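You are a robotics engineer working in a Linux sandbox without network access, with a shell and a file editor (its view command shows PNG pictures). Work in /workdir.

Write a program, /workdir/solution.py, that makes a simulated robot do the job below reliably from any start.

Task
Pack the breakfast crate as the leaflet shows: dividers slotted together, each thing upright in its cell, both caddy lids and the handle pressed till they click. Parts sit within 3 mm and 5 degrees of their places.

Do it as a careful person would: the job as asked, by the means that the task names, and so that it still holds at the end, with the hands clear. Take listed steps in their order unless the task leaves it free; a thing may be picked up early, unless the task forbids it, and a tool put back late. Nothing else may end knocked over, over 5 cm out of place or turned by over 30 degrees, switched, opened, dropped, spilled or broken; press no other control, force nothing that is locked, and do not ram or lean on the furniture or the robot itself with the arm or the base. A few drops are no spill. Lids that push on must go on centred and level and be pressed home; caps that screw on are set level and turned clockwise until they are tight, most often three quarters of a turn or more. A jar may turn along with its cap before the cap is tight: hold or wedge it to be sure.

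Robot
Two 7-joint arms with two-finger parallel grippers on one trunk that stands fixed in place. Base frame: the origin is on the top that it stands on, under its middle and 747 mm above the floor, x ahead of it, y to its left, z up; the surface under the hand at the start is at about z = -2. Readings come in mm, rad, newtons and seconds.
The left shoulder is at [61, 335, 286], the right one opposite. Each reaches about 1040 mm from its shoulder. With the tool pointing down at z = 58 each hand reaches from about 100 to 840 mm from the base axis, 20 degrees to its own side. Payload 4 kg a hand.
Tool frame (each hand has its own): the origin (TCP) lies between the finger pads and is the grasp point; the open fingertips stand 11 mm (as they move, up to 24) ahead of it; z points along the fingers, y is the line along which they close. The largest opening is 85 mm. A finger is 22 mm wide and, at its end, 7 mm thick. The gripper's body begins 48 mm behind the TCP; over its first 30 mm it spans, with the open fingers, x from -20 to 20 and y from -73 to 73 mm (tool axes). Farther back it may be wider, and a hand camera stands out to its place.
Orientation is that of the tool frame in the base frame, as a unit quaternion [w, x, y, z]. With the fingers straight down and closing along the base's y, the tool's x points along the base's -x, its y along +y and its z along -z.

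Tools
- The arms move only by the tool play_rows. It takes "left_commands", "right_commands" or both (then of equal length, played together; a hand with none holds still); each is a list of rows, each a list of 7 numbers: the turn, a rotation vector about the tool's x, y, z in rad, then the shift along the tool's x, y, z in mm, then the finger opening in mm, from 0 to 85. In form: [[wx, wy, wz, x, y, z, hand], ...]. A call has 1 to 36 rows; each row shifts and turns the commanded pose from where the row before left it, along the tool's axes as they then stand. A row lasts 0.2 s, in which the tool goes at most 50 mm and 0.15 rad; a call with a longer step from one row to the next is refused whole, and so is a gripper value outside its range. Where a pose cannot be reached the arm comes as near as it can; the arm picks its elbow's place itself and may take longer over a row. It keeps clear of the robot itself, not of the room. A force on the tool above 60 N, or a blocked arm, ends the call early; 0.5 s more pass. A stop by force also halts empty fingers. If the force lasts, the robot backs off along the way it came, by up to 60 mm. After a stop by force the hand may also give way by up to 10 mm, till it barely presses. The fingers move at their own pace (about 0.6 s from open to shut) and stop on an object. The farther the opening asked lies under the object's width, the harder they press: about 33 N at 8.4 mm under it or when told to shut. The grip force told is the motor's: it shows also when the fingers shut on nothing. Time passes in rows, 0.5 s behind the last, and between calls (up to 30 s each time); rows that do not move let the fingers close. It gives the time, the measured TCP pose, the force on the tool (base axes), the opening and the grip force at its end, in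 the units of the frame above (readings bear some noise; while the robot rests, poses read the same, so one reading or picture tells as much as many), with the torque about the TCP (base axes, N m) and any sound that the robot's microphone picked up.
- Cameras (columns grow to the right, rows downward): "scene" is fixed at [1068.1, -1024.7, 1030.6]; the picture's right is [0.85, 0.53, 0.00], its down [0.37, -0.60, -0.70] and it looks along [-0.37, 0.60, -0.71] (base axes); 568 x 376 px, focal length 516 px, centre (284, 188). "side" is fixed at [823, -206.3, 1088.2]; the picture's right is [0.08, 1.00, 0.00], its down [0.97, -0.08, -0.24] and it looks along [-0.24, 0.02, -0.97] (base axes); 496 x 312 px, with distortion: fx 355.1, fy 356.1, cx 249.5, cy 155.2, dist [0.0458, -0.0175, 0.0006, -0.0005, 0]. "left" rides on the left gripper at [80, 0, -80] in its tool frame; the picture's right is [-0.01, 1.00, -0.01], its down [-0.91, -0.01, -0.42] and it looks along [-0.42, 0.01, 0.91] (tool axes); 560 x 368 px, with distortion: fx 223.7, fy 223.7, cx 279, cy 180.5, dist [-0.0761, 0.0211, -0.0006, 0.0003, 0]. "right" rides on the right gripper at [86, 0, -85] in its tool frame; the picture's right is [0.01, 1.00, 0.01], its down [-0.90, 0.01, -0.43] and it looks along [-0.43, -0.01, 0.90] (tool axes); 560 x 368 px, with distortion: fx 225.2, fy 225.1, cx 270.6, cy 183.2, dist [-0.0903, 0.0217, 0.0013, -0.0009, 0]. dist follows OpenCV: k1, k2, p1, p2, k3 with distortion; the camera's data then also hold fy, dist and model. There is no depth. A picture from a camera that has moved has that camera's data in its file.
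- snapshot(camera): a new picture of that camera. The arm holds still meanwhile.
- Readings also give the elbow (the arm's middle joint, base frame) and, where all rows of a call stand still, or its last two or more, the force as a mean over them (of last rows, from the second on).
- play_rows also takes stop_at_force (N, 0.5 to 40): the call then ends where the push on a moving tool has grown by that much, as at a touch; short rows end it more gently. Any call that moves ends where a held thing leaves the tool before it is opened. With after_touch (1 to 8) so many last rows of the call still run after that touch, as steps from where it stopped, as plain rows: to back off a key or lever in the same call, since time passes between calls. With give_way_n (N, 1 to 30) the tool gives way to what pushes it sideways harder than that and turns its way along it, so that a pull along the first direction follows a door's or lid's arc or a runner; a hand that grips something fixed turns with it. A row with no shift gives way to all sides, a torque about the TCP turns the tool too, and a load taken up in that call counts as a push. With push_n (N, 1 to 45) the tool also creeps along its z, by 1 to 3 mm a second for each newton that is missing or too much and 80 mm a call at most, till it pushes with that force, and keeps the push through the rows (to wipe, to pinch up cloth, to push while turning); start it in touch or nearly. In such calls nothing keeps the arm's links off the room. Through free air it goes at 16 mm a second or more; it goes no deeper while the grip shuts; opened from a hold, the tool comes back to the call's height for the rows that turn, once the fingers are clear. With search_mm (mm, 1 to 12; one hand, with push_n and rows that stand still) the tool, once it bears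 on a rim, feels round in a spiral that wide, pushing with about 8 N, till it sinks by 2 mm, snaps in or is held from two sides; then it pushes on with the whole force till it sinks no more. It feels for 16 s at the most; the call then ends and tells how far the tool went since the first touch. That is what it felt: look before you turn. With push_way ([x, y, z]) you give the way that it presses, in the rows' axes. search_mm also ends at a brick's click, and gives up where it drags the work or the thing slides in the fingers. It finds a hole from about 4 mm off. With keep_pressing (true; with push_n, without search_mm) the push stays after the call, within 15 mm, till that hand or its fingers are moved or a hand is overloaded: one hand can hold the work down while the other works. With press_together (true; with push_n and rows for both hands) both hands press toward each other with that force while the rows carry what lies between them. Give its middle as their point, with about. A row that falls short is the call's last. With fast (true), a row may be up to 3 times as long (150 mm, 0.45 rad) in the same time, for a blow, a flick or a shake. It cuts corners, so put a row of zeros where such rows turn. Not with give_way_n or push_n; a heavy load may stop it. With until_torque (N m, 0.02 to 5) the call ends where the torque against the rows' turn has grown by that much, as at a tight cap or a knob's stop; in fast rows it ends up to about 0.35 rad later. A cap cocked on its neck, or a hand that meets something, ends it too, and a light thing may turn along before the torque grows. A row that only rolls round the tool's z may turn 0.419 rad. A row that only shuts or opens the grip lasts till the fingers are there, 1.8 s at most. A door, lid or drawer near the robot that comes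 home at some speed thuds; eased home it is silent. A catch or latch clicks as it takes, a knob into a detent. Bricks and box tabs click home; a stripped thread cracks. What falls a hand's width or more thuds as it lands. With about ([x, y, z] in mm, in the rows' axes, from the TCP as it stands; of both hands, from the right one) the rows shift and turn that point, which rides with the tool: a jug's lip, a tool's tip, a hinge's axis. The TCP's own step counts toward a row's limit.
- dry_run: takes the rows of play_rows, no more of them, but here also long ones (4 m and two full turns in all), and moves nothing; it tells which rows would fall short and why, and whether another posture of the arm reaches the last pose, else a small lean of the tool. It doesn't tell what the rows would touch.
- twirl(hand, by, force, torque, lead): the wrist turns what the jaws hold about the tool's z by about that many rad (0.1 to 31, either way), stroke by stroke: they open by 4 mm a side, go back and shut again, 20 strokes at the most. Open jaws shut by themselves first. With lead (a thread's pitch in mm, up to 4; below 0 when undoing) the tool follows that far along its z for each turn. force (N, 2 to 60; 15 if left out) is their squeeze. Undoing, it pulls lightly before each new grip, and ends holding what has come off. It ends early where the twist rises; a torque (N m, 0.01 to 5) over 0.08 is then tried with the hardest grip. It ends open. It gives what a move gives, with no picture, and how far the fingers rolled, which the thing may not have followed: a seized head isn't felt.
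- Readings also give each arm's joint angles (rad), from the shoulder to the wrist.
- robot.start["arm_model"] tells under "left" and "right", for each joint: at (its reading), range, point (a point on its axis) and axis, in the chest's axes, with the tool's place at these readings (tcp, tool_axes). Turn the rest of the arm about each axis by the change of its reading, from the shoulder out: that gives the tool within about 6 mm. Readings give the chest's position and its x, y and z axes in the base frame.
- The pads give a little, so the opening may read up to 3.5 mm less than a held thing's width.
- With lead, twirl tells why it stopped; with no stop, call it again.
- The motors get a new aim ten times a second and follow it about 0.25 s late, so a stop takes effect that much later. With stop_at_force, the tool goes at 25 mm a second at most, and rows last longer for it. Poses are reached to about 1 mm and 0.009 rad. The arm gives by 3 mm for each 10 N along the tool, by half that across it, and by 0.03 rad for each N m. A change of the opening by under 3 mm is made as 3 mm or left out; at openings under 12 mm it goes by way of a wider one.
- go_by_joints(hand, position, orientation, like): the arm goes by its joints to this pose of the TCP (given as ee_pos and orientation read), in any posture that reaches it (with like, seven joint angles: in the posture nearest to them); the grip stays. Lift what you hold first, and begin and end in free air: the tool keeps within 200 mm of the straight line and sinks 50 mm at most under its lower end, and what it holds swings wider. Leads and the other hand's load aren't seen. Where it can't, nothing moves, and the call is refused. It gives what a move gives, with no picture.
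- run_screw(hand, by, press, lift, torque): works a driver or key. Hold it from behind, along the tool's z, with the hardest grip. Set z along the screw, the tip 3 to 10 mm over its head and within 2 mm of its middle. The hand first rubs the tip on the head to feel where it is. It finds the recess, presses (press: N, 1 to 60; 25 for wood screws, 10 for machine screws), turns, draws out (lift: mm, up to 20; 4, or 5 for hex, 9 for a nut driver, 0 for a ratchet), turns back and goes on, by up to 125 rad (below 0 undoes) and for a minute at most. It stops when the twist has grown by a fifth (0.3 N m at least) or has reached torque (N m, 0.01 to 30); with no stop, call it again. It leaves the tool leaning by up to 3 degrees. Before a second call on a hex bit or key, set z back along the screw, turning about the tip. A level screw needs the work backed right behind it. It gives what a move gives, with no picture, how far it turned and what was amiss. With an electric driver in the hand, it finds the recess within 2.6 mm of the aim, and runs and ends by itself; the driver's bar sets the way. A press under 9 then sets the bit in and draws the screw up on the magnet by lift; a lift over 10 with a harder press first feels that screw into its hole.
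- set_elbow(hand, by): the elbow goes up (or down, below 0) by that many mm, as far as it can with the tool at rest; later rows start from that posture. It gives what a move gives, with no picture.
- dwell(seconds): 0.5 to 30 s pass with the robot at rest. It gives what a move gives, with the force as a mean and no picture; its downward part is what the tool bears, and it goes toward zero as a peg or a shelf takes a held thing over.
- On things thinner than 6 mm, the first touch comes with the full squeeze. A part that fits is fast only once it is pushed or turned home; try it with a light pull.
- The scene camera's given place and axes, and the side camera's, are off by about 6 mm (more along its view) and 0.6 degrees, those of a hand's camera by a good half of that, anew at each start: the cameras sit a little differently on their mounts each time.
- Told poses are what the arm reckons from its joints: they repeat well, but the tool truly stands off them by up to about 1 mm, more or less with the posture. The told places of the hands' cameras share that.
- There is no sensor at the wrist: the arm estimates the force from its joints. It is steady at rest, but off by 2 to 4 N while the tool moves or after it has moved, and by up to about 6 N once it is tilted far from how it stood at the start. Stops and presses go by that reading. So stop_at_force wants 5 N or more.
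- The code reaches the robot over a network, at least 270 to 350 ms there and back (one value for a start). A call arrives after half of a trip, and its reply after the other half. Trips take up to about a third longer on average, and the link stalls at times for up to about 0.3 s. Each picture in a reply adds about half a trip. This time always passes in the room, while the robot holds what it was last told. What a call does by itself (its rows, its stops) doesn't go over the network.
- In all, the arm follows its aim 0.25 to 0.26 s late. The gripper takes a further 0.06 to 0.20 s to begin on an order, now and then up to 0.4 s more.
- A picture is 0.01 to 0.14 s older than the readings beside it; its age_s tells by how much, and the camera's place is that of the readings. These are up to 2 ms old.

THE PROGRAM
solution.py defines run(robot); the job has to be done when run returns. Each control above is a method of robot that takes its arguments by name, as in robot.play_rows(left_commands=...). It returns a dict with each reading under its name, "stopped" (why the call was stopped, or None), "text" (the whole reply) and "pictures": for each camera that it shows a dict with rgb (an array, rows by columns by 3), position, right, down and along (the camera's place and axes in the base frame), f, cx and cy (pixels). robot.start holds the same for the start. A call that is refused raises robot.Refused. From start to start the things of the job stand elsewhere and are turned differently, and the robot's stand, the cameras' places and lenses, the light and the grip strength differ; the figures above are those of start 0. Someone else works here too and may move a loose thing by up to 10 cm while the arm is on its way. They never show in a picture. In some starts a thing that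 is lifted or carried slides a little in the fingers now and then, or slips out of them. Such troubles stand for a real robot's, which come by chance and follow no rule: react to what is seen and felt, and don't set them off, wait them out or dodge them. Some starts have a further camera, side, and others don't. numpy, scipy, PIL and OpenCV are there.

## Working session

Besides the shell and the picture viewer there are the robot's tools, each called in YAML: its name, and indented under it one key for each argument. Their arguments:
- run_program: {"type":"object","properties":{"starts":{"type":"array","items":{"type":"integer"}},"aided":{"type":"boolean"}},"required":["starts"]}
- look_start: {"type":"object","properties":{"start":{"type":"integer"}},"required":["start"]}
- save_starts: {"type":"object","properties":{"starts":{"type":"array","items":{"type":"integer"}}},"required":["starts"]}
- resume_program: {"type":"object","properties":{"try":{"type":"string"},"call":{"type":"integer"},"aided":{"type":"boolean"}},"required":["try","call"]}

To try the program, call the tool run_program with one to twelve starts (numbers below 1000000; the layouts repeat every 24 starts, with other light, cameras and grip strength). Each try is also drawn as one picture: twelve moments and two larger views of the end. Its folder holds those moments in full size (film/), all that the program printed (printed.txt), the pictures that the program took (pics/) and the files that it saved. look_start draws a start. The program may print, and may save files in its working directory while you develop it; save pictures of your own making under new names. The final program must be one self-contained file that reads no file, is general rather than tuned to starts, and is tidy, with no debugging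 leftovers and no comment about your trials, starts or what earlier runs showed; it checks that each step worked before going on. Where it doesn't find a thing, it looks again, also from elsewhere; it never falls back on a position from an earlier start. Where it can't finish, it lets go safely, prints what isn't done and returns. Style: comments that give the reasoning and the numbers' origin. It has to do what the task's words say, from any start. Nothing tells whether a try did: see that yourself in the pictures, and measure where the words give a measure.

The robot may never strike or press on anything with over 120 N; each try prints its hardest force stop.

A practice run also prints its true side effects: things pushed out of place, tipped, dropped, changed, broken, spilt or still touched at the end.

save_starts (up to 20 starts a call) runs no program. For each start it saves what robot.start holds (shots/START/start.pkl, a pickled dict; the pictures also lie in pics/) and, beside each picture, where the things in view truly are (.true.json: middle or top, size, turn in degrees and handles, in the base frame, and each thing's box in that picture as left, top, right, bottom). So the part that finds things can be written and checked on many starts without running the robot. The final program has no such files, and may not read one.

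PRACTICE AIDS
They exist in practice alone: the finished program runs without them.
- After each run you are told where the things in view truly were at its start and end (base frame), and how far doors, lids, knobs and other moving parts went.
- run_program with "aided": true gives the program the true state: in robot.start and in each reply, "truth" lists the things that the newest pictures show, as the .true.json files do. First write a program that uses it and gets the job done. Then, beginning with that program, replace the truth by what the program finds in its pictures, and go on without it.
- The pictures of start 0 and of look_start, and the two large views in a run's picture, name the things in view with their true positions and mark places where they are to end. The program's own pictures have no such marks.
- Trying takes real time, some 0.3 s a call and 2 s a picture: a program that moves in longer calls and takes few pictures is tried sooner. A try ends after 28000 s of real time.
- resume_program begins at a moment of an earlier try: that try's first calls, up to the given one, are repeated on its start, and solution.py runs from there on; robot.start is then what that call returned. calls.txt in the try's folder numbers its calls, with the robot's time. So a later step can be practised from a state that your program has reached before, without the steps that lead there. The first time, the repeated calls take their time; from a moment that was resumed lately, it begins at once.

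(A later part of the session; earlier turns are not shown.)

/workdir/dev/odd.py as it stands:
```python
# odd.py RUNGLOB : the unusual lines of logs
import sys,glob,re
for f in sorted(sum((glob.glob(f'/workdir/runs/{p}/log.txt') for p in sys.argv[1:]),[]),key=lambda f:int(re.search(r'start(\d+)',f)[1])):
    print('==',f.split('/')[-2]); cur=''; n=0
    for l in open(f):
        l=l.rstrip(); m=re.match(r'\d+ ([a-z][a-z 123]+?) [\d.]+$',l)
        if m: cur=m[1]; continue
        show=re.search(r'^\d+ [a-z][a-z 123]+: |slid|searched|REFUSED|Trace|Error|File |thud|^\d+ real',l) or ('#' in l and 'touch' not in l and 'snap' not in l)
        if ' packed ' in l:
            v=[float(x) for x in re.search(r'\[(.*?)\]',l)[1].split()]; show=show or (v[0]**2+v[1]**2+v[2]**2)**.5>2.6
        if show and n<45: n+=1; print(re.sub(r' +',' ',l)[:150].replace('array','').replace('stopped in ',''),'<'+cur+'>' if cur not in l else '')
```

run_program:
  starts: [103,104,105,106,107,108,109,110]

```text
start 103: the program ran to its end; ended at 1144 s after 722 calls; force stops 0; side effects: none; picture: runs/014_start103/film.png
truly, at the start (base frame, mm): long divider middle [608.0, 254.0, 28.0], turned -10.0 degrees; long divider middle [614.0, 288.0, 28.0], turned -10.0 degrees; short divider middle [577.0, 137.0, 28.0], turned -6.0 degrees; short divider middle [600.0, 174.0, 28.0], turned -10.0 degrees; short divider middle [612.0, 203.0, 28.0], turned -8.0 degrees; milk bottle middle [653.0, -294.0, 63.0], turned 18.0 degrees; orange juice bottle middle [347.0, -404.0, 63.0], turned -144.0 degrees; berry juice bottle middle [412.0, -403.0, 63.0], turned 180.0 degrees; water bottle middle [356.0, -199.0, 54.0], turned 88.0 degrees; tea caddy middle [507.0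, -424.0, 45.0], turned 108.0 degrees; muesli tube middle [287.0, -217.0, 19.0], turned 86.0 degrees; biscuit tube middle [439.0, -254.0, 52.0], turned 15.0 degrees; coffee caddy middle [543.0, -293.0, 45.0], turned -54.0 degrees; jam jar middle [703.0, -75.0, 38.0], turned 70.0 degrees; salt shaker middle [330.0, -47.0, 17.0], turned -95.0 degrees; pepper shaker middle [592.0, -446.0, 42.0], turned -41.0 degrees
truly, at the end (base frame, mm): long divider middle [500.0, -27.0, 34.0], turned -100.0 degrees; long divider middle [560.0, -36.0, 34.0], turned -99.0 degrees; short divider middle [520.0, -91.0, 34.0], turned -10.0 degrees; short divider middle [541.0, 28.0, 34.0], turned -9.0 degrees; short divider middle [530.0, -31.0, 34.0], turned -9.0 degrees; milk bottle middle [456.0, -111.0, 69.0], turned -32.0 degrees; orange juice bottle middle [466.0, -51.0, 69.0], turned -173.0 degrees; berry juice bottle middle [476.0, 9.0, 69.0], turned 151.0 degrees; water bottle middle [485.0, 67.0, 69.0], turned 8.0 degrees; tea caddy middle [516.0, -120.0, 50.0], turned 79.0 degrees; muesli tube middle [524.0, -61.0, 58.0], turned -170.0 degrees; biscuit tube middle [534.0, -2.0, 58.0], turned -54.0 degrees; coffee caddy middle [546.0, 57.0, 50.0], turned -106.0 degrees; jam jar middle [575.0, -131.0, 44.0], turned 180.0 degrees; salt shaker middle [585.0, -71.0, 48.0], turned 98.0 degrees; pepper shaker middle [596.0, -11.0, 48.0], turned -71.0 degrees
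undone []

start 104: the program ran to its end; ended at 1195 s after 734 calls; force stops 0; side effects: none; picture: runs/014_start104/film.png
truly, at the start (base frame, mm): long divider middle [546.0, 320.0, 21.0], turned 3.0 degrees; long divider middle [544.0, 354.0, 21.0], turned 3.0 degrees; short divider middle [529.0, 211.0, 21.0], turned 19.0 degrees; short divider middle [550.0, 253.0, 21.0], turned 3.0 degrees; short divider middle [547.0, 273.0, 21.0], turned 4.0 degrees; milk bottle middle [527.0, -380.0, 46.0], turned 162.0 degrees; orange juice bottle middle [692.0, -191.0, 54.0], turned 137.0 degrees; berry juice bottle middle [374.0, -159.0, 11.0], turned -74.0 degrees; water bottle middle [477.0, -228.0, 54.0], turned 92.0 degrees; tea caddy middle [696.0, -381.0, 28.0], turned -84.0 degrees; muesli tube middle [617.0, -317.0, 44.0], turned -80.0 degrees; biscuit tube middle [610.0, -139.0, 44.0], turned 90.0 degrees; coffee caddy middle [510.0, -134.0, 37.0], turned -113.0 degrees; jam jar middle [676.0, -281.0, 31.0], turned 174.0 degrees; salt shaker middle [460.0, -286.0, 34.0], turned 132.0 degrees; pepper shaker middle [528.0, -297.0, 34.0], turned -66.0 degrees
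truly, at the end (base frame, mm): long divider middle [506.0, 37.0, 26.0], turned -86.0 degrees; long divider middle [564.0, 41.0, 26.0], turned -87.0 degrees; short divider middle [539.0, -19.0, 26.0], turned 3.0 degrees; short divider middle [535.0, 39.0, 26.0], turned 4.0 degrees; short divider middle [532.0, 97.0, 26.0], turned 3.0 degrees; milk bottle middle [481.0, -51.0, 60.0], turned 126.0 degrees; orange juice bottle middle [479.0, 7.0, 60.0], turned 91.0 degrees; berry juice bottle middle [475.0, 64.0, 60.0], turned -14.0 degrees; water bottle middle [471.0, 122.0, 60.0], turned 46.0 degrees; tea caddy middle [540.0, -48.0, 42.0], turned -120.0 degrees; muesli tube middle [536.0, 11.0, 49.0], turned -117.0 degrees; biscuit tube middle [532.0, 67.0, 49.0], turned 34.0 degrees; coffee caddy middle [528.0, 125.0, 42.0], turned 169.0 degrees; jam jar middle [598.0, -45.0, 36.0], turned 129.0 degrees; salt shaker middle [594.0, 15.0, 40.0], turned 102.0 degrees; pepper shaker middle [590.0, 73.0, 40.0], turned -63.0 degrees
undone ['handle']

start 105: the program ran to its end; ended at 1150 s after 713 calls; force stops 0; side effects: none; picture: runs/014_start105/film.png
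truly, at the start (base frame, mm): long divider middle [538.0, 265.0, 25.0], turned -7.0 degrees; long divider middle [542.0, 300.0, 25.0], turned -7.0 degrees; short divider middle [515.0, 142.0, 25.0], turned -4.0 degrees; short divider middle [530.0, 197.0, 25.0], turned -7.0 degrees; short divider middle [534.0, 231.0, 25.0], turned -7.0 degrees; milk bottle middle [356.0, -491.0, 15.0], turned 172.0 degrees; orange juice bottle middle [346.0, -340.0, 59.0], turned 46.0 degrees; berry juice bottle middle [325.0, -80.0, 50.0], turned 20.0 degrees; water bottle middle [622.0, -82.0, 59.0], turned -11.0 degrees; tea caddy middle [417.0, -340.0, 41.0], turned -72.0 degrees; muesli tube middle [451.0, -186.0, 48.0], turned 171.0 degrees; biscuit tube middle [612.0, -161.0, 48.0], turned -152.0 degrees; coffee caddy middle [531.0, -191.0, 41.0], turned 100.0 degrees; jam jar middle [498.0, -417.0, 35.0], turned 61.0 degrees; salt shaker middle [600.0, -415.0, 38.0], turned 69.0 degrees; pepper shaker middle [512.0, -302.0, 38.0], turned 117.0 degrees
truly, at the end (base frame, mm): long divider middle [446.0, -12.0, 30.0], turned 83.0 degrees; long divider middle [505.0, -19.0, 30.0], turned -97.0 degrees; short divider middle [483.0, 44.0, 30.0], turned -7.0 degrees; short divider middle [468.0, -75.0, 30.0], turned -7.0 degrees; short divider middle [476.0, -16.0, 30.0], turned -7.0 degrees; milk bottle middle [406.0, -98.0, 65.0], turned -38.0 degrees; orange juice bottle middle [412.0, -37.0, 65.0], turned 3.0 degrees; berry juice bottle middle [420.0, 21.0, 65.0], turned 103.0 degrees; water bottle middle [427.0, 81.0, 65.0], turned -85.0 degrees; tea caddy middle [465.0, -104.0, 47.0], turned -119.0 degrees; muesli tube middle [471.0, -45.0, 54.0], turned 106.0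 degrees; biscuit tube middle [478.0, 16.0, 54.0], turned 142.0 degrees; coffee caddy middle [485.0, 75.0, 47.0], turned 34.0 degrees; jam jar middle [524.0, -112.0, 40.0], turned 34.0 degrees; salt shaker middle [532.0, -51.0, 44.0], turned 41.0 degrees; pepper shaker middle [538.0, 6.0, 44.0], turned 70.0 degrees
undone []

start 106: the program ran to its end; ended at 1238 s after 752 calls; force stops 0; side effects: none; picture: runs/014_start106/film.png
truly, at the start (base frame, mm): long divider middle [471.0, 439.0, 27.0], turned 8.0 degrees; long divider middle [466.0, 473.0, 27.0], turned 8.0 degrees; short divider middle [470.0, 325.0, 27.0], turned 13.0 degrees; short divider middle [480.0, 369.0, 27.0], turned 8.0 degrees; short divider middle [475.0, 404.0, 27.0], turned 8.0 degrees; milk bottle middle [315.0, -52.0, 45.0], turned 92.0 degrees; orange juice bottle middle [591.0, -172.0, 62.0], turned 180.0 degrees; berry juice bottle middle [299.0, 45.0, 45.0], turned 108.0 degrees; water bottle middle [622.0, 164.0, 62.0], turned -12.0 degrees; tea caddy middle [663.0, -85.0, 43.0], turned -53.0 degrees; muesli tube middle [490.0, -262.0, 51.0], turned -118.0 degrees; biscuit tube middle [537.0, -198.0, 51.0], turned 4.0 degrees; coffee caddy middle [537.0, -103.0, 43.0], turned -135.0 degrees; jam jar middle [595.0, -313.0, 17.0], turned -173.0 degrees; salt shaker middle [474.0, -37.0, 41.0], turned -25.0 degrees; pepper shaker middle [721.0, -266.0, 32.0], turned 169.0 degrees
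truly, at the end (base frame, mm): long divider middle [449.0, 138.0, 33.0], turned -82.0 degrees; long divider middle [509.0, 147.0, 33.0], turned -82.0 degrees; short divider middle [471.0, 203.0, 33.0], turned 8.0 degrees; short divider middle [488.0, 83.0, 33.0], turned 8.0 degrees; short divider middle [480.0, 143.0, 33.0], turned 8.0 degrees; milk bottle middle [431.0, 44.0, 68.0], turned -48.0 degrees; orange juice bottle middle [423.0, 106.0, 68.0], turned 137.0 degrees; berry juice bottle middle [415.0, 165.0, 68.0], turned 138.0 degrees; water bottle middle [407.0, 225.0, 68.0], turned 46.0 degrees; tea caddy middle [490.0, 53.0, 49.0], turned -121.0 degrees; muesli tube middle [483.0, 112.0, 56.0], turned -159.0 degrees; biscuit tube middle [475.0, 174.0, 56.0], turned -38.0 degrees; coffee caddy middle [467.0, 234.0, 49.0], turned 180.0 degrees; jam jar middle [552.0, 60.0, 43.0], turned -86.0 degrees; salt shaker middle [543.0, 121.0, 47.0], turned 63.0 degrees; pepper shaker middle [535.0, 182.0, 47.0], turned 177.0 degrees
undone []

start 107: the program ran to its end; ended at 1007 s after 622 calls; force stops 0; side effects: none; picture: runs/014_start107/film.png
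truly, at the start (base frame, mm): long divider middle [551.0, 271.0, 26.0], turned -4.0 degrees; long divider middle [557.0, 318.0, 26.0], turned -2.0 degrees; short divider middle [551.0, 181.0, 26.0], turned -2.0 degrees; short divider middle [553.0, 215.0, 26.0], turned -2.0 degrees; short divider middle [554.0, 250.0, 26.0], turned -2.0 degrees; milk bottle middle [380.0, -435.0, 52.0], turned 173.0 degrees; orange juice bottle middle [484.0, -264.0, 60.0], turned -76.0 degrees; berry juice bottle middle [406.0, -263.0, 60.0], turned -67.0 degrees; water bottle middle [650.0, -233.0, 60.0], turned -106.0 degrees; tea caddy middle [588.0, -194.0, 42.0], turned 55.0 degrees; muesli tube middle [658.0, -115.0, 49.0], turned 38.0 degrees; biscuit tube middle [404.0, -208.0, 49.0], turned 178.0 degrees; coffee caddy middle [431.0, -317.0, 42.0], turned -82.0 degrees; jam jar middle [619.0, -440.0, 28.0], turned 33.0 degrees; salt shaker middle [478.0, -176.0, 40.0], turned -154.0 degrees; pepper shaker middle [671.0, -366.0, 40.0], turned -93.0 degrees
truly, at the end (base frame, mm): long divider middle [483.0, 2.0, 32.0], turned -92.0 degrees; long divider middle [543.0, -1.0, 32.0], turned -92.0 degrees; short divider middle [515.0, 60.0, 32.0], turned -2.0 degrees; short divider middle [510.0, -59.0, 32.0], turned -2.0 degrees; short divider middle [513.0, 0.0, 32.0], turned -2.0 degrees; milk bottle middle [449.0, -87.0, 66.0], turned 150.0 degrees; orange juice bottle middle [452.0, -28.0, 66.0], turned -127.0 degrees; berry juice bottle middle [455.0, 32.0, 66.0], turned -150.0 degrees; water bottle middle [457.0, 92.0, 66.0], turned -158.0 degrees; tea caddy middle [508.0, -89.0, 48.0], turned 2.0 degrees; muesli tube middle [512.0, -30.0, 55.0], turned -15.0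 degrees; biscuit tube middle [513.0, 30.0, 55.0], turned 126.0 degrees; coffee caddy middle [517.0, 89.0, 48.0], turned -134.0 degrees; jam jar middle [568.0, -90.0, 42.0], turned 10.0 degrees; salt shaker middle [570.0, -32.0, 46.0], turned 154.0 degrees; pepper shaker middle [574.0, 27.0, 46.0], turned -125.0 degrees
undone []

start 108: the program ran to its end; ended at 1389 s after 808 calls; force stops 0; side effects: none; picture: runs/014_start108/film.png
truly, at the start (base frame, mm): long divider middle [751.0, 253.0, 27.0], turned -41.0 degrees; long divider middle [767.0, 272.0, 27.0], turned -43.0 degrees; short divider middle [665.0, 155.0, 27.0], turned -43.0 degrees; short divider middle [690.0, 181.0, 27.0], turned -43.0 degrees; short divider middle [714.0, 207.0, 27.0], turned -43.0 degrees; milk bottle middle [381.0, -201.0, 63.0], turned -23.0 degrees; orange juice bottle middle [280.0, -185.0, 63.0], turned -70.0 degrees; berry juice bottle middle [389.0, 173.0, 17.0], turned 30.0 degrees; water bottle middle [179.0, -199.0, 63.0], turned 102.0 degrees; tea caddy middle [237.0, -357.0, 17.0], turned 125.0 degrees; muesli tube middle [171.0, -29.0, 17.0], turned -121.0 degrees; biscuit tube middle [422.0, -122.0, 51.0], turned 137.0 degrees; coffee caddy middle [327.0, 92.0, 17.0], turned -141.0 degrees; jam jar middle [458.0, -220.0, 37.0], turned 89.0 degrees; salt shaker middle [70.0, -154.0, 16.0], turned -130.0 degrees; pepper shaker middle [334.0, -361.0, 41.0], turned -64.0 degrees
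truly, at the end (base frame, mm): long divider middle [492.0, 60.0, 33.0], turned -133.0 degrees; long divider middle [537.0, 17.0, 33.0], turned -133.0 degrees; short divider middle [472.0, -6.0, 33.0], turned -43.0 degrees; short divider middle [514.0, 38.0, 33.0], turned -43.0 degrees; short divider middle [558.0, 83.0, 33.0], turned -43.0 degrees; milk bottle middle [405.0, 14.0, 69.0], turned 44.0 degrees; orange juice bottle middle [448.0, 58.0, 69.0], turned -5.0 degrees; berry juice bottle middle [491.0, 103.0, 69.0], turned -39.0 degrees; water bottle middle [533.0, 148.0, 69.0], turned 169.0 degrees; tea caddy middle [450.0, -29.0, 50.0], turned 53.0 degrees; muesli tube middle [493.0, 15.0, 57.0], turned 119.0 degrees; biscuit tube middle [536.0, 61.0, 57.0], turned -157.0 degrees; coffee caddy middle [577.0, 106.0, 50.0], turned 95.0 degrees; jam jar middle [496.0, -72.0, 43.0], turned 166.0 degrees; salt shaker middle [539.0, -27.0, 47.0], turned 52.0 degrees; pepper shaker middle [582.0, 19.0, 47.0], turned 33.0 degrees
undone []

start 109: the program ran to its end; ended at 1113 s after 669 calls; force stops 0; side effects: none; picture: runs/014_start109/film.png
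truly, at the start (base frame, mm): long divider middle [522.0, 328.0, 25.0], turned -6.0 degrees; long divider middle [526.0, 363.0, 25.0], turned -6.0 degrees; short divider middle [511.0, 223.0, 25.0], turned -6.0 degrees; short divider middle [515.0, 258.0, 25.0], turned -6.0 degrees; short divider middle [519.0, 293.0, 25.0], turned -6.0 degrees; milk bottle middle [213.0, -285.0, 15.0], turned -92.0 degrees; orange juice bottle middle [606.0, 11.0, 60.0], turned 110.0 degrees; berry juice bottle middle [330.0, -348.0, 60.0], turned 76.0 degrees; water bottle middle [314.0, -224.0, 60.0], turned 20.0 degrees; tea caddy middle [517.0, -359.0, 42.0], turned 47.0 degrees; muesli tube middle [393.0, -197.0, 49.0], turned 1.0 degrees; biscuit tube middle [499.0, -223.0, 49.0], turned -122.0 degrees; coffee caddy middle [273.0, -74.0, 35.0], turned 131.0 degrees; jam jar middle [586.0, -273.0, 35.0], turned 161.0 degrees; salt shaker middle [309.0, 89.0, 15.0], turned -95.0 degrees; pepper shaker middle [577.0, -366.0, 39.0], turned 60.0 degrees
truly, at the end (base frame, mm): long divider middle [432.0, 44.0, 31.0], turned 84.0 degrees; long divider middle [493.0, 38.0, 31.0], turned -96.0 degrees; short divider middle [455.0, -20.0, 31.0], turned -7.0 degrees; short divider middle [470.0, 102.0, 31.0], turned -6.0 degrees; short divider middle [462.0, 40.0, 31.0], turned -6.0 degrees; milk bottle middle [392.0, -43.0, 66.0], turned 55.0 degrees; orange juice bottle middle [397.0, 17.0, 66.0], turned 173.0 degrees; berry juice bottle middle [406.0, 78.0, 66.0], turned 30.0 degrees; water bottle middle [411.0, 139.0, 66.0], turned -56.0 degrees; tea caddy middle [452.0, -49.0, 47.0], turned 2.0 degrees; muesli tube middle [460.0, 11.0, 55.0], turned -75.0 degrees; biscuit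 tube middle [466.0, 73.0, 55.0], turned 180.0 degrees; coffee caddy middle [472.0, 132.0, 47.0], turned -166.0 degrees; jam jar middle [512.0, -55.0, 41.0], turned 115.0 degrees; salt shaker middle [518.0, 4.0, 45.0], turned 125.0 degrees; pepper shaker middle [525.0, 65.0, 45.0], turned 14.0 degrees
undone []

start 110: the program ran to its end; ended at 1156 s after 679 calls; force stops 0; side effects: none; picture: runs/014_start110/film.png
truly, at the start (base frame, mm): long divider middle [520.0, 310.0, 26.0], turned 7.0 degrees; long divider middle [508.0, 358.0, 26.0], turned 7.0 degrees; short divider middle [525.0, 223.0, 26.0], turned 7.0 degrees; short divider middle [521.0, 256.0, 26.0], turned 7.0 degrees; short divider middle [523.0, 280.0, 26.0], turned 9.0 degrees; milk bottle middle [454.0, -235.0, 60.0], turned -61.0 degrees; orange juice bottle middle [663.0, -304.0, 60.0], turned 167.0 degrees; berry juice bottle middle [562.0, -148.0, 60.0], turned -90.0 degrees; water bottle middle [371.0, -354.0, 17.0], turned 99.0 degrees; tea caddy middle [633.0, -383.0, 34.0], turned 65.0 degrees; muesli tube middle [403.0, -147.0, 41.0], turned -173.0 degrees; biscuit tube middle [717.0, -374.0, 41.0], turned -38.0 degrees; coffee caddy middle [391.0, -64.0, 34.0], turned 105.0 degrees; jam jar middle [611.0, -203.0, 36.0], turned -137.0 degrees; salt shaker middle [446.0, -147.0, 40.0], turned 118.0 degrees; pepper shaker middle [550.0, -291.0, 40.0], turned -79.0 degrees
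truly, at the end (base frame, mm): long divider middle [488.0, 35.0, 32.0], turned -82.0 degrees; long divider middle [546.0, 43.0, 32.0], turned -82.0 degrees; short divider middle [525.0, -20.0, 32.0], turned 7.0 degrees; short divider middle [509.0, 97.0, 32.0], turned 7.0 degrees; short divider middle [517.0, 38.0, 32.0], turned 8.0 degrees; milk bottle middle [469.0, -56.0, 66.0], turned -104.0 degrees; orange juice bottle middle [463.0, 0.0, 66.0], turned 135.0 degrees; berry juice bottle middle [453.0, 59.0, 66.0], turned -130.0 degrees; water bottle middle [448.0, 119.0, 66.0], turned -86.0 degrees; tea caddy middle [527.0, -49.0, 48.0], turned 23.0 degrees; muesli tube middle [522.0, 9.0, 55.0], turned 145.0 degrees; biscuit tube middle [514.0, 68.0, 55.0], turned -70.0 degrees; coffee caddy middle [505.0, 124.0, 48.0], turned -158.0 degrees; jam jar middle [586.0, -42.0, 42.0], turned -180.0 degrees; salt shaker middle [578.0, 17.0, 46.0], turned 65.0 degrees; pepper shaker middle [571.0, 75.0, 46.0], turned -101.0 degrees
undone []
```

```bash
cd /workdir; ls; wc -l src/*.py; cd dev; python odd.py '014*' | cut -c1-220 | head -100
```

```text
dev
mk.sh
mont.py
pics
runs
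shots
solution.py
src
start0
tr.py
v
   204 src/a_geom.py
    90 src/b_hand.py
   254 src/c_view.py
   197 src/d_shapes.py
    71 src/e_find.py
   302 src/f_round.py
   384 src/g_arm.py
    83 src/h_grasp.py
   210 src/i_job.py
   396 src/j_job.py
  2191 total
== 014_start103
89 long divider 2: the handle isn't where it was 
105 searched handle [638. 330. 8.] -> (([638., 330., 7.]), 0) <long divider 2>
158 load [-0.9 -0. 3.3] 0.5 [[0.72, 40.0], [0.66, 69.0]] slid 1.09 <short divider 1>
425 tea lid: it is hard to get at, and waits 
437 load [ 0.7 -0. -0.8] -0.1 [[0.76, 27.0], [0.69, 18.0]] slid 1.08 <coffee lid>
681 load [ 0.4 0. -7. ] -0.1 [[0.75, 39.0], [0.84, 153.0]] slid 1.42 <handle>
722 real 1562.9153609275818 1491.3344314098358 <handle>
== 014_start104
99 long divider 2: the handle isn't where it was 
113 searched handle [533. 459. -5.] -> False <long divider 2>
254 packed orange juice [3.3 4.1 0. ] 0.0 [[0.84, 64.0], [0.77, 52.0]] 0.74 
302 packed berry juice [ 5. -6.3 0. ] 0.0 [[0.88, 59.0], [0.82, 48.0]] 0.79 
518 jam: the fingers closed to 0 mm instead of 40 
533 searched jam [ 676. -281. -1.] -> (([ 623., -229., -1.]), 0) <salt>
716 handle: no hand gets at it 
716 handle: no hand gets at it 
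716 handle: no hand gets at it 
716 handle: no hand gets at it 
716 handle: no hand gets at it 
716 handle: no hand gets at it 
734 real 1637.1836004257202 1556.1429889202118 <handle>
== 014_start105
84 load [ 3. -0. -1.2] 8.0 [[0.76, 28.0], [0.66, 96.0]] slid 1.33 <long divider 1>
99 long divider 2: the handle isn't where it was 
113 searched handle [560. 343. 3.] -> (([560., 343., 4.]), 0) <long divider 2>
135 # row 5 (left hand): the held thing left the tool; the commanded pose is now the measured one <long divider 2>
135 long divider 2: it slipped out of the fingers 
148 searched long divider 2 [542. 299. 48.] -> (([543., 300., 3.]), 0) 
255 load [-1.1 0. 3.5] -0.8 [[0.75, 57.0], [0.71, 46.0]] slid 1.2 <milk>
326 water: the coffee lid isn't where it was 
340 searched coffee lid [ 622. -237. 2.] -> (([ 622., -237., 2.]), 3) <water>
348 # row 5 (right hand): the held thing left the tool; the commanded pose is now the measured one <water>
348 water: it slipped out of the fingers 
361 searched water [622. -83. 53.] -> (([623., -80., 2.]), 0) 
674 load [4.1 0. 0.1] -0.3 [[0.81, 47.0], [0.89, 162.0]] slid 1.08 <handle>
713 real 1585.4377131462097 1497.2143049240112 <handle>
== 014_start106
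38 # left hand out of reach, approached as far as the arm can: row 1 (row 1: joint 6, 7 at its end (1 is at the shoulder); short by 11.0 mm and 0.0 ra 
400 tea: the fingers met something on their way in 
415 searched tea [664. -84. 5.] -> (([629., -52., 5.]), 0) <muesli>
752 real 1639.7226159572601 1556.7218294143677 <handle>
== 014_start107
622 real 1334.5225577354431 1267.0819475650787 <handle>
== 014_start108
257 packed orange juice [-2.5 2.1 0. ] 0.0 [[0.89, 66.0], [0.57, 57.0]] 0.7 
358 tea: it is hard to get at, and waits 
490 tea lid: it is hard to get at, and waits 
739 # row 5 (left hand): the held thing left the tool; the commanded pose is now the measured one <handle>
739 handle: it slipped out of the fingers 
752 searched handle [772. 409. 38.] -> (([772., 404., -4.]), 0) 
808 real 1835.0765368938446 1747.4096140861511 <handle>
== 014_start109
84 packed long divider 1 [ 0.7 0. -3.2] 1.8 [[0.82, 83.0], [0.72, 56.0]] 0.64 
632 load [ 4.2 -0. 1. ] 0.3 [[0.72, 42.0], [0.89, 95.0]] slid 1.12 <handle>
669 real 1559.6539402008057 1478.7595286369324 <handle>
== 014_start110
272 packed berry juice [5.7 7. 0. ] 0.0 [[0.9, 59.0], [0.71, 51.0]] 0.77 
323 tea: the tea isn't where it was 
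339 searched tea [ 633. -383. -4.] -> (([ 633., -383., -4.]), 0) <muesli>
640 load [ 5.8 -0. -0.6] 0.3 [[0.79, 44.0], [0.84, 147.0]] slid 1.04 <handle>
679 real 1565.9676241874695 1493.636971950531 <handle>
```

```bash
cd /workdir; cat src/j_job.py
```

```text
class Job(Lookout):
    """Handles the parts."""

    def __init__(self, robot):
        super().__init__(robot)
        self.done = set()
        self.failed = []        # tool poses of grasps that didn't work

    # Picking up

    def seats(self, name, step):
        """A part's place, in the turns that it may have there."""
        return [self.place_of(name) * Pose(rot(a * DEG * UP)) for a in range(0, 360, step if name in ROUND else 180)]

    def rated(self, arm, body, grasps):
        """(merit, grasp), counting in how awkward it will be to put the part in its place when it is held so."""
        costs, seats = {}, self.seats(body.name, 30)
        for grasp in grasps:
            hold = grasp.pose.inverse()
            key = (*hold.p.round(), *hold.z.round(2))
            if key not in costs:
                costs[key] = min(effort(arm.hand, seat * grasp.pose) for seat in seats) if by_top(hold) else 0
            yield grasp.merit - min(costs[key], 12), grasp

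    def grasp_choices(self, bodies, *without):
        """(merit, (arm, body, grasp)) for any of the bodies, the best first."""
        obstacles = {body: self.obstacles(body, *without).near(body.middle, 450) for body in bodies}
        options = []
        for body, arm in itertools.product(bodies, self.arms.values()):
            for merit, grasp in self.rated(arm, body, grasps_of(body)):
                pose = body.pose * grasp.pose
                crossing = max(0, -arm.side * self.board.pose.local(pose.p)[1]) / 150       # each arm has its own side
                cost = effort(arm.hand, pose) + crossing + 2 * sum(alike(pose, other) for other in self.failed)
                if cost < np.inf:
                    options.append((merit - cost, (arm, body, grasp)))

        def deduction(option):
            _, body, grasp = option
            return cramp(room_for(body.pose * grasp.pose, grasp.opening, grasp.width, obstacles[body]))

        return best_first(options, deduction)

    def best_merit(self, bodies, *without):
        return next(self.grasp_choices(bodies, *without), [-99])[0]

    def fetch(self, name, insist):
        """Picks a part up; of dividers, the one that is easiest to get at. Returns the arm that has it."""
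        bodies = [self.bodies[name]] if name in ROUND else [b for b in self.loose() if b.shape is SHAPES[name]]
        merit = self.best_merit(bodies)
        if merit < -5:
            if not insist and name in ROUND:
                raise Trouble("it is hard to get at, and waits")
            near = [b for b in self.loose() if b not in bodies and min(norm(b.middle - a.middle) for a in bodies) < 160]
            gains = {b: min(self.best_merit(bodies, b), self.best_merit([b])) - merit for b in near}
            print("  merit", round(merit, 1), {b.name: round(g, 1) for b, g in gains.items()})  #DBG
            if near and max(gains.values()) > 4:
                self.set_down(self.pick([max(near, key=gains.get)]))
        arm = self.pick(bodies)
        twin = self.bodies[name]
        twin.name, arm.load.name = arm.load.name, name
        self.bodies.update({twin.name: twin, name: arm.load})
        return arm

    def pick(self, bodies):
        tried = {arm: [] for arm in self.arms.values()}
        for merit, (arm, body, grasp) in self.grasp_choices(bodies):
            pose = body.pose * grasp.pose
            if len(tried[arm]) == 4 or any(alike(pose, other) for other in tried[arm]):
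                continue
            # It looks from above the tallest part, in case one has been put here meanwhile.
            hover = backed(pose, np.clip(self.board.pose.p[2] + 142 - pose.p[2], 60, 120))
            if strain(arm.hand, hover) > 0.8:
                hover = backed(pose, 60)
            print("  pick", body.name, arm.hand, round(merit, 1), "room", round(room_for(pose, grasp.opening, grasp.width, self.obstacles(body)), 1), round(grasp.opening), grasp.pose.p.round(), pose.p.round(), pose.z.round(2))  #DBG
            arm.grip(85)
            if arm.reach(hover, [pose, pose.shifted(50 * UP)]):
                self.confirm(body, arm.look())
                self.close_on(arm, body, grasp)
                arm.take_up(body)
                arm.rise(50, 12)
                return arm
            tried[arm].append(pose)
        raise Trouble("no hand gets at it")

    def confirm(self, body, view):
        """Makes sure that a part and its neighbours are still there, and takes its place as this arm sees it."""
        seen = fit(body.at(body.pose), [view], self.around(body), (4, 2, 1), "xy" if body.name in ROUND else "xyY")
        print("    look", (seen.pose.p - body.pose.p).round(1), np.round(support(seen, [view], self.around(body)), 2), round(rating(seen, [view], self.around(body)), 2))  #DBG
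        moved = {*self.doubted([view], body.middle, 180), *[body] * int(norm(seen.middle - body.middle) > 4)}
        if moved := [other for other in moved if other.name not in self.vouched]:
            for other in moved:
                self.lose(other)
            raise Trouble(f"the {moved[0].name} isn't where it was")
        if norm(seen.middle - body.middle) <= 4:
            body.pose = seen.pose

    def close_on(self, arm, body, grasp):
        pose = body.pose * grasp.pose
        arm.grip(grasp.opening)
        arm.settle(backed(pose, 36))
        if arm.feel_to(pose) and pose.gap(arm.pose)[0] > 2:
            trouble = "the fingers met something on their way in"
        else:
            arm.settle(pose)
            arm.grip(0)
            print("    grip", arm.width, round(grasp.width, 1), pose.local(arm.pose.p).round(1), arm.force)  #DBG
            if max(grasp.width - 4, 2) < arm.width < grasp.width + 3:
                return
            trouble = f"the fingers closed to {arm.width:.0f} mm instead of {grasp.width:.0f}"
        self.failed.append(pose)
        arm.let_go(grasp.opening)
        if body in self.loose():
            self.lose(body)
        raise Trouble(trouble)

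    def hand_over(self, giver):
        """A part that was picked up by its side goes to the other hand, which takes it by its top."""
        taker, body, give = giver.other, giver.load, giver.hold.inverse()
        opening = giver.width + 16
        fingers = hand_solids(opening).placed(give)
        ranked = best_first(((merit + abs(g.pose.y @ give.y), g) for merit, g in self.rated(taker, body, top_grasps(body))),
                            lambda g: cramp(room_for(g.pose, g.opening, g.width, fingers) - 4))
        grasps = [grasp for _, grasp in itertools.islice(ranked, 2)]
        options = []
        for x, y, z in itertools.product((-40, 50), (-270, -135, 0, 135, 270), (200, 270)):
            spot = self.board.point(x, y, z)
            # Beside the crate if it can be, so that what slips doesn't fall into it.
            cost = 2 * (abs(y) < 200) + z / 50 + norm(spot - giver.pose.p) / 300
            for R in meeting_axes(give, grasps[0].pose):
                held = Pose(R, spot - R @ give.p)
                if (R @ (give.z - grasps[0].pose.z))[1] * giver.side < -0.5:
                    leans = sum(angle_between(R @ tool.z, -UP) ** 2 for tool in (give, grasps[0].pose))
                    options += [(-cost - 2 * leans, (held * give, held * grasp.pose, grasp)) for grasp in grasps]
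        obstacles = self.obstacles(body)

        def deduction(option):
            total = effort(giver.hand, option[0]) + effort(taker.hand, option[1])
            poses = [*option[:2], *(backed(pose, 70) for pose in option[:2])]
            return total if total < np.inf and clearance(poses, 85, obstacles) > 25 else np.inf

        tried = []
        for merit, (offer, take, grasp) in best_first(options, deduction):
            if any(alike(offer, a) and alike(take, b) for a, b in tried):
                continue
            print("  meet", round(merit, 1), self.board.pose.local(offer.p).round(), offer.z.round(2), take.z.round(2), "room", round(room_for(grasp.pose, grasp.opening, grasp.width, fingers), 1))  #DBG
            taker.grip(85)
            if giver.reach(offer, [backed(offer, 70)]) and taker.travel(backed(take, 70), [take]):
                break
            tried.append((offer, take))
            if len(tried) == 5:
                raise Trouble("the hands can't meet")
        else:
            raise Trouble("the hands can't meet")
        views = [giver.look(), taker.look()]
        self.measure_load(giver, views)
        self.close_on(taker, body, grasp)
        giver.load = None
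        body.pose = taker.pose * grasp.pose.inverse()
        taker.take_up(body)
        giver.let_go(opening, 70)
        return taker

    def set_down(self, arm):
        """Puts what an arm holds on a free spot: upright if it is held by its top, else lying."""
        body, board = arm.load, self.board
        things, obstacles = self.around(body), self.obstacles(body)
        lean = turn_onto(body.pose.z, UP) if by_top(arm.hold) else turn_onto(arm.pose.z, -UP)
        level_body = rot((heading(board.pose.x) - heading(lean @ arm.pose.x)) * UP) @ lean @ body.pose.R
        options = []
        for x, y, turn in itertools.product((-60, 30, 120), (*range(-360, 361, 40), -432, 432), (0, 90, 180, 270)):
            laid = Pose(rot(turn * DEG * UP) @ level_body)
            points = laid(body.shape.cloud * body.scale)
            laid = laid.shifted(board.point(x, y, 0) - (*points.mean(0)[:2], points[:, 2].min()))
            below = ground(board, points + laid.p)
            if np.ptp(below) == 0:      # wholly on the board or wholly beside it
                pose = laid.shifted((below[0] - board.pose.p[2]) * UP) * arm.hold.inverse()
                room = things.distance(points + laid.p).min()
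                if room > 12:
                    options.append((min(room, 80) / 10 - norm(pose.p - arm.pose.p) / 150 - effort(arm.hand, pose), pose))
        opening = max(arm.width + 14, 16)
        for _, pose in itertools.islice(best_first(options, lambda p: cramp(clearance([p], opening, obstacles))), 6):
            print("  set down", body.name, board.pose.local(pose.p).round())  #DBG
            if arm.reach(pose.shifted(40 * UP), [pose]):
                arm.touch_down(pose)
                print("    down", (arm.pose.p - pose.p).round(1), arm.force)  #DBG
                arm.let_go(opening)
                return
        raise Trouble("there is no free spot for it")

    # Putting in

    def attend(self, name, choices, opening, height):
        """Brings an arm over a part's place, at the best of some (arm, pose), and the other to watch from aside."""
        obstacles = self.obstacles(*self.group(name))

        def deduction(choice):
            arm, pose = choice
            # The other hand watches from the front corner on its side, and sees most along the pads' normal.
            corner = self.crate.pose.R @ level(-arm.side * 50 * DEG)
            return (effort(arm.hand, pose) + cramp(room_for(pose, opening, opening, obstacles))
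                    + 2 * abs(pose.x @ corner) + 0.3 * pose.gap(arm.pose)[1] + pose.gap(arm.pose)[0] / 30)

        tried = []
        for _, (arm, pose) in best_first(((0, choice) for choice in choices), deduction):
            if not any(alike(pose, other) for other in tried) and len(tried) < 4:
                hover = pose.shifted(height * UP)
                if arm.crowded([hover, pose]):
                    self.watch(arm.other, name, pose)
                if arm.reach(hover, [pose]):
                    self.watch(arm.other, name, pose)
                    return arm, pose
                tried.append(pose)
        raise Trouble("its place is out of reach")

    def watch(self, arm, name, worker):
        """Takes an arm's camera to where it sees a place in the crate, past the other hand that will work there."""
        target = self.crate.point(*PLACES[name][:2], 75)
        path = [planned_solids(arm.other.hand, worker.shifted(rise * UP)) for rise in (60, 0, 120)]
        screens = Solids.join([self.around(*self.group(name)), path[0]])
        points = target + np.array([22 * level(a) + z * UP for a in range(6) for z in (-5, 15)])
        options = []
        for bearing, rise, distance in itertools.product(np.arange(0, 360, 15) * DEG, (33, 45), (270, 340)):
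            eye = target + distance * (np.cos(rise * DEG) * level(bearing) + np.sin(rise * DEG) * UP)
            if level(bearing) @ self.crate.pose.y * arm.side > 0.3:
                merit = (3 * abs(level(bearing) @ worker.y) - 10 * screens.hides(points, eye).mean() - distance / 70
                         - rise / 15)
                for turn in range(-90, 91, 30):
                    pose = arm.viewpoint(eye, target, bearing + turn * DEG)
                    options.append((merit - abs(turn) / 90 - 0.5 * pose.gap(arm.pose)[1], pose))
        arm.take_post(options, Solids.join(path))

    def aim(self, arm):
        """Measures the crate and the part in the fingers. Returns the pose at which the part is to end."""
        body, views = arm.load, self.look_at_crate(arm)
        self.measure_load(arm, views)
        seat = self.place_of(body.name)
        if body.shape is LID and self.measure_packed(body.name.removesuffix(" lid"), views) is not None:
            seat.p[:2] = self.bodies[body.name.removesuffix(" lid")].pose.p[:2]
        if body.name in ROUND:
            seat.R = turn_onto(body.pose.z, UP) @ body.pose.R
        elif seat.x @ body.pose.x < 0:
            seat.R = seat.R @ rot(np.pi * UP)
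        return seat

    def put(self, arm):
        body, name = arm.load, arm.load.name
        opening = max(arm.width + 10, 16)
        entry = {LID: 12, HANDLE: 28, LONG: 33}.get(body.shape, 45)     # over its seat, where it begins to go in
        _, pose = self.attend(name, [(arm, seat * arm.hold.inverse()) for seat in self.seats(name, 10)], opening, entry + 20)
        for _ in range(3):
            seat, planned = self.aim(arm), pose
            pose = seat * arm.hold.inverse()
            if planned.gap(pose)[1] > 4 * DEG and clearance([pose], opening, self.obstacles(body)) < 0:
                raise Trouble("it has turned in the fingers")
            arm.settle(pose.shifted((entry + 7) * UP))
            if body.shape in (LONG, SHORT):
                pose = arm.thread(seat) * arm.hold.inverse()
                print("    threaded", seat.local(body.pose.p).round(1), arm.force)  #DBG
            arm.touch_down(pose)
            print("    down", seat.local(body.pose.p).round(1), arm.force)  #DBG
            for radius in (1.2, 1.2):
                if arm.pose.p[2] - pose.p[2] > 3.5 and name not in self.clicked:
                    arm.stir(pose, radius)
                    arm.touch_down(pose)
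                    print("    down", seat.local(body.pose.p).round(1), arm.force)  #DBG
            if -5 < arm.pose.p[2] - pose.p[2] < 4.5 or name in self.clicked:
                self.packed.add(name)
                arm.let_go(opening)
                return
            arm.go([pose.shifted((entry + 20) * UP)], 10)
        raise Trouble("it doesn't go in")

    def stand_over(self, name):
        """Brings the better placed arm, open, over a part in the crate. Returns it, and its grasp of the part."""
        body = self.bodies[name]
        grasps = top_grasps(body, [0])
        grasps = [grasp for grasp in grasps if grasp.merit == grasps[0].merit]
        choices = {(arm, self.place_of(name) * grasp.pose): grasp for arm in self.arms.values() for grasp in grasps}
        arm, pose = self.attend(name, choices, grasps[0].opening, 65)
        arm.grip(85)
        return arm, choices[arm, pose]

    def press(self, name):
        """Presses a lid or the handle with the shut fingertips, harder each time, until it clicks."""
        arm, grasp = self.stand_over(name)
        body = self.bodies[name]
        arm.grip(0)
        pose = Pose((self.place_of(name) * grasp.pose).R, body.top + tip_reach(0) * UP)
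        arm.settle(pose.shifted(10 * UP))
        arm.touch_down(pose)
        print("    on top", round(arm.pose.p[2] - tip_reach(0) - body.height - self.place_of(name).p[2], 1), arm.force)  #DBG
        for force in (15, 28, 40):
            top = arm.pose
            arm.play([top.shifted(-depth * UP) for depth in (*range(4, 37, 4), 28, 20)], stop_at_force=force, after_touch=2)
            print("    press", force, (arm.pose.p - top.p).round(1), arm.force)  #DBG
            arm.go([top.shifted(3 * UP)], 10)
            arm.touch_down(top)
            print("    on top", round(arm.pose.p[2] - tip_reach(0) - body.height - self.place_of(name).p[2], 1), arm.force)  #DBG
            if name in self.clicked and body.shape is LID:
                break
        arm.rise(50)
        if name not in self.clicked:
            raise Trouble("it didn't click")

    def check(self, name):
        """Measures where a part sits. One that is more than 1.8 mm off is moved, so as to stay well within 3 mm."""
        for _ in range(3):
            arm, grasp = self.stand_over(name)
            body, off = self.bodies[name], self.measure_packed(name, self.look_at_crate(arm))
            if off is None:
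                if (off := self.measure_packed(name, self.look_round_crate())) is None:
                    self.lose(body)
                    raise Trouble("it isn't seen in its place")
                arm, grasp = self.stand_over(name)
            if off < (1.8 if name in ROUND else 3):
                return
            self.close_on(arm, body, grasp)
            pose = self.place_of(name) * grasp.pose
            arm.settle(pose.shifted(1.2 * UP))
            arm.touch_down(pose)
            body.pose = arm.pose * grasp.pose.inverse()
            arm.let_go(grasp.opening)
        raise Trouble("it doesn't stay in the middle of its place")

    # The order of work

    def holder(self):
        return next((arm for arm in self.arms.values() if arm.load), None)

    def advance(self, name, insist):
        """Takes a part from where it is now to its place."""
        self.task, arm = name, self.holder()
        if arm and arm.load.name != name:
            self.set_down(arm)
        if not self.holder():
            self.search(name)
        if name not in self.packed:
            self.clicked.discard(name)
            arm = self.holder() or self.fetch(name, insist)
            self.put(arm if by_top(arm.hold) else self.hand_over(arm))
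        if SHAPES[name] is HANDLE or SHAPES[name] is LID and name not in self.clicked:
            self.press(name)
        self.check(name)

    def work(self, names):
        """Does the parts of one step, each in up to six tries."""
        waiting, tries = [name for name in names if needed_for(name) <= self.done], dict.fromkeys(names, 0)
        waiting = [name for name in waiting if name not in self.done]  #DBG
        while waiting:
            name = waiting.pop(0)
            print(name, self.readings["clock"])  #DBG
            try:
                self.advance(name, insist=tries[name] > 0 or not waiting)
                self.done.add(name)
            except (Trouble, self.robot.Refused) as trouble:
                print(f"{name}: {trouble}")
                tries[name] += 1
                tries[name] += 2 * ("in sight" in str(trouble))  #DBG
                if tries[name] < 6:     # what is in the hand goes on, but for one fresh start; else the others come first
                    waiting.insert(0 if self.holder() and tries[name] != 3 else len(waiting), name)

    def review(self):
        """Measures again all that stands loose in its cell. Returns the names of what is no longer in place."""
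        views = self.look_round_crate()
        names = [name for name in ROUND if name in self.done and name + " lid" not in self.packed]
        names = [name for name in names if (off := self.measure_packed(name, views)) is None or off > 2.4]
        self.done -= set(names)
        return names

    def pack(self):
        for step in STEPS[:-1]:
            self.work(step)
        self.work(self.review())
        self.work(STEPS[-1])
        self.work(self.review())

    def clear_hands(self):
        if self.holder():
            self.set_down(self.holder())
        for arm in self.arms.values():
            arm.park()


def run(robot):
    job = Job(robot)
    for stage in (job.survey, job.pack, job.clear_hands):
        try:
            stage()
        except (Trouble, robot.Refused) as trouble:
            print(f"Stopped: {trouble}")
        if not job.leaflet:     # the table wasn't made out, so nothing was touched
            break
    undone = [name for name in PLACES if name not in job.done]
    print("Not done: " + ", ".join(undone) if undone else "The crate is packed.")
```

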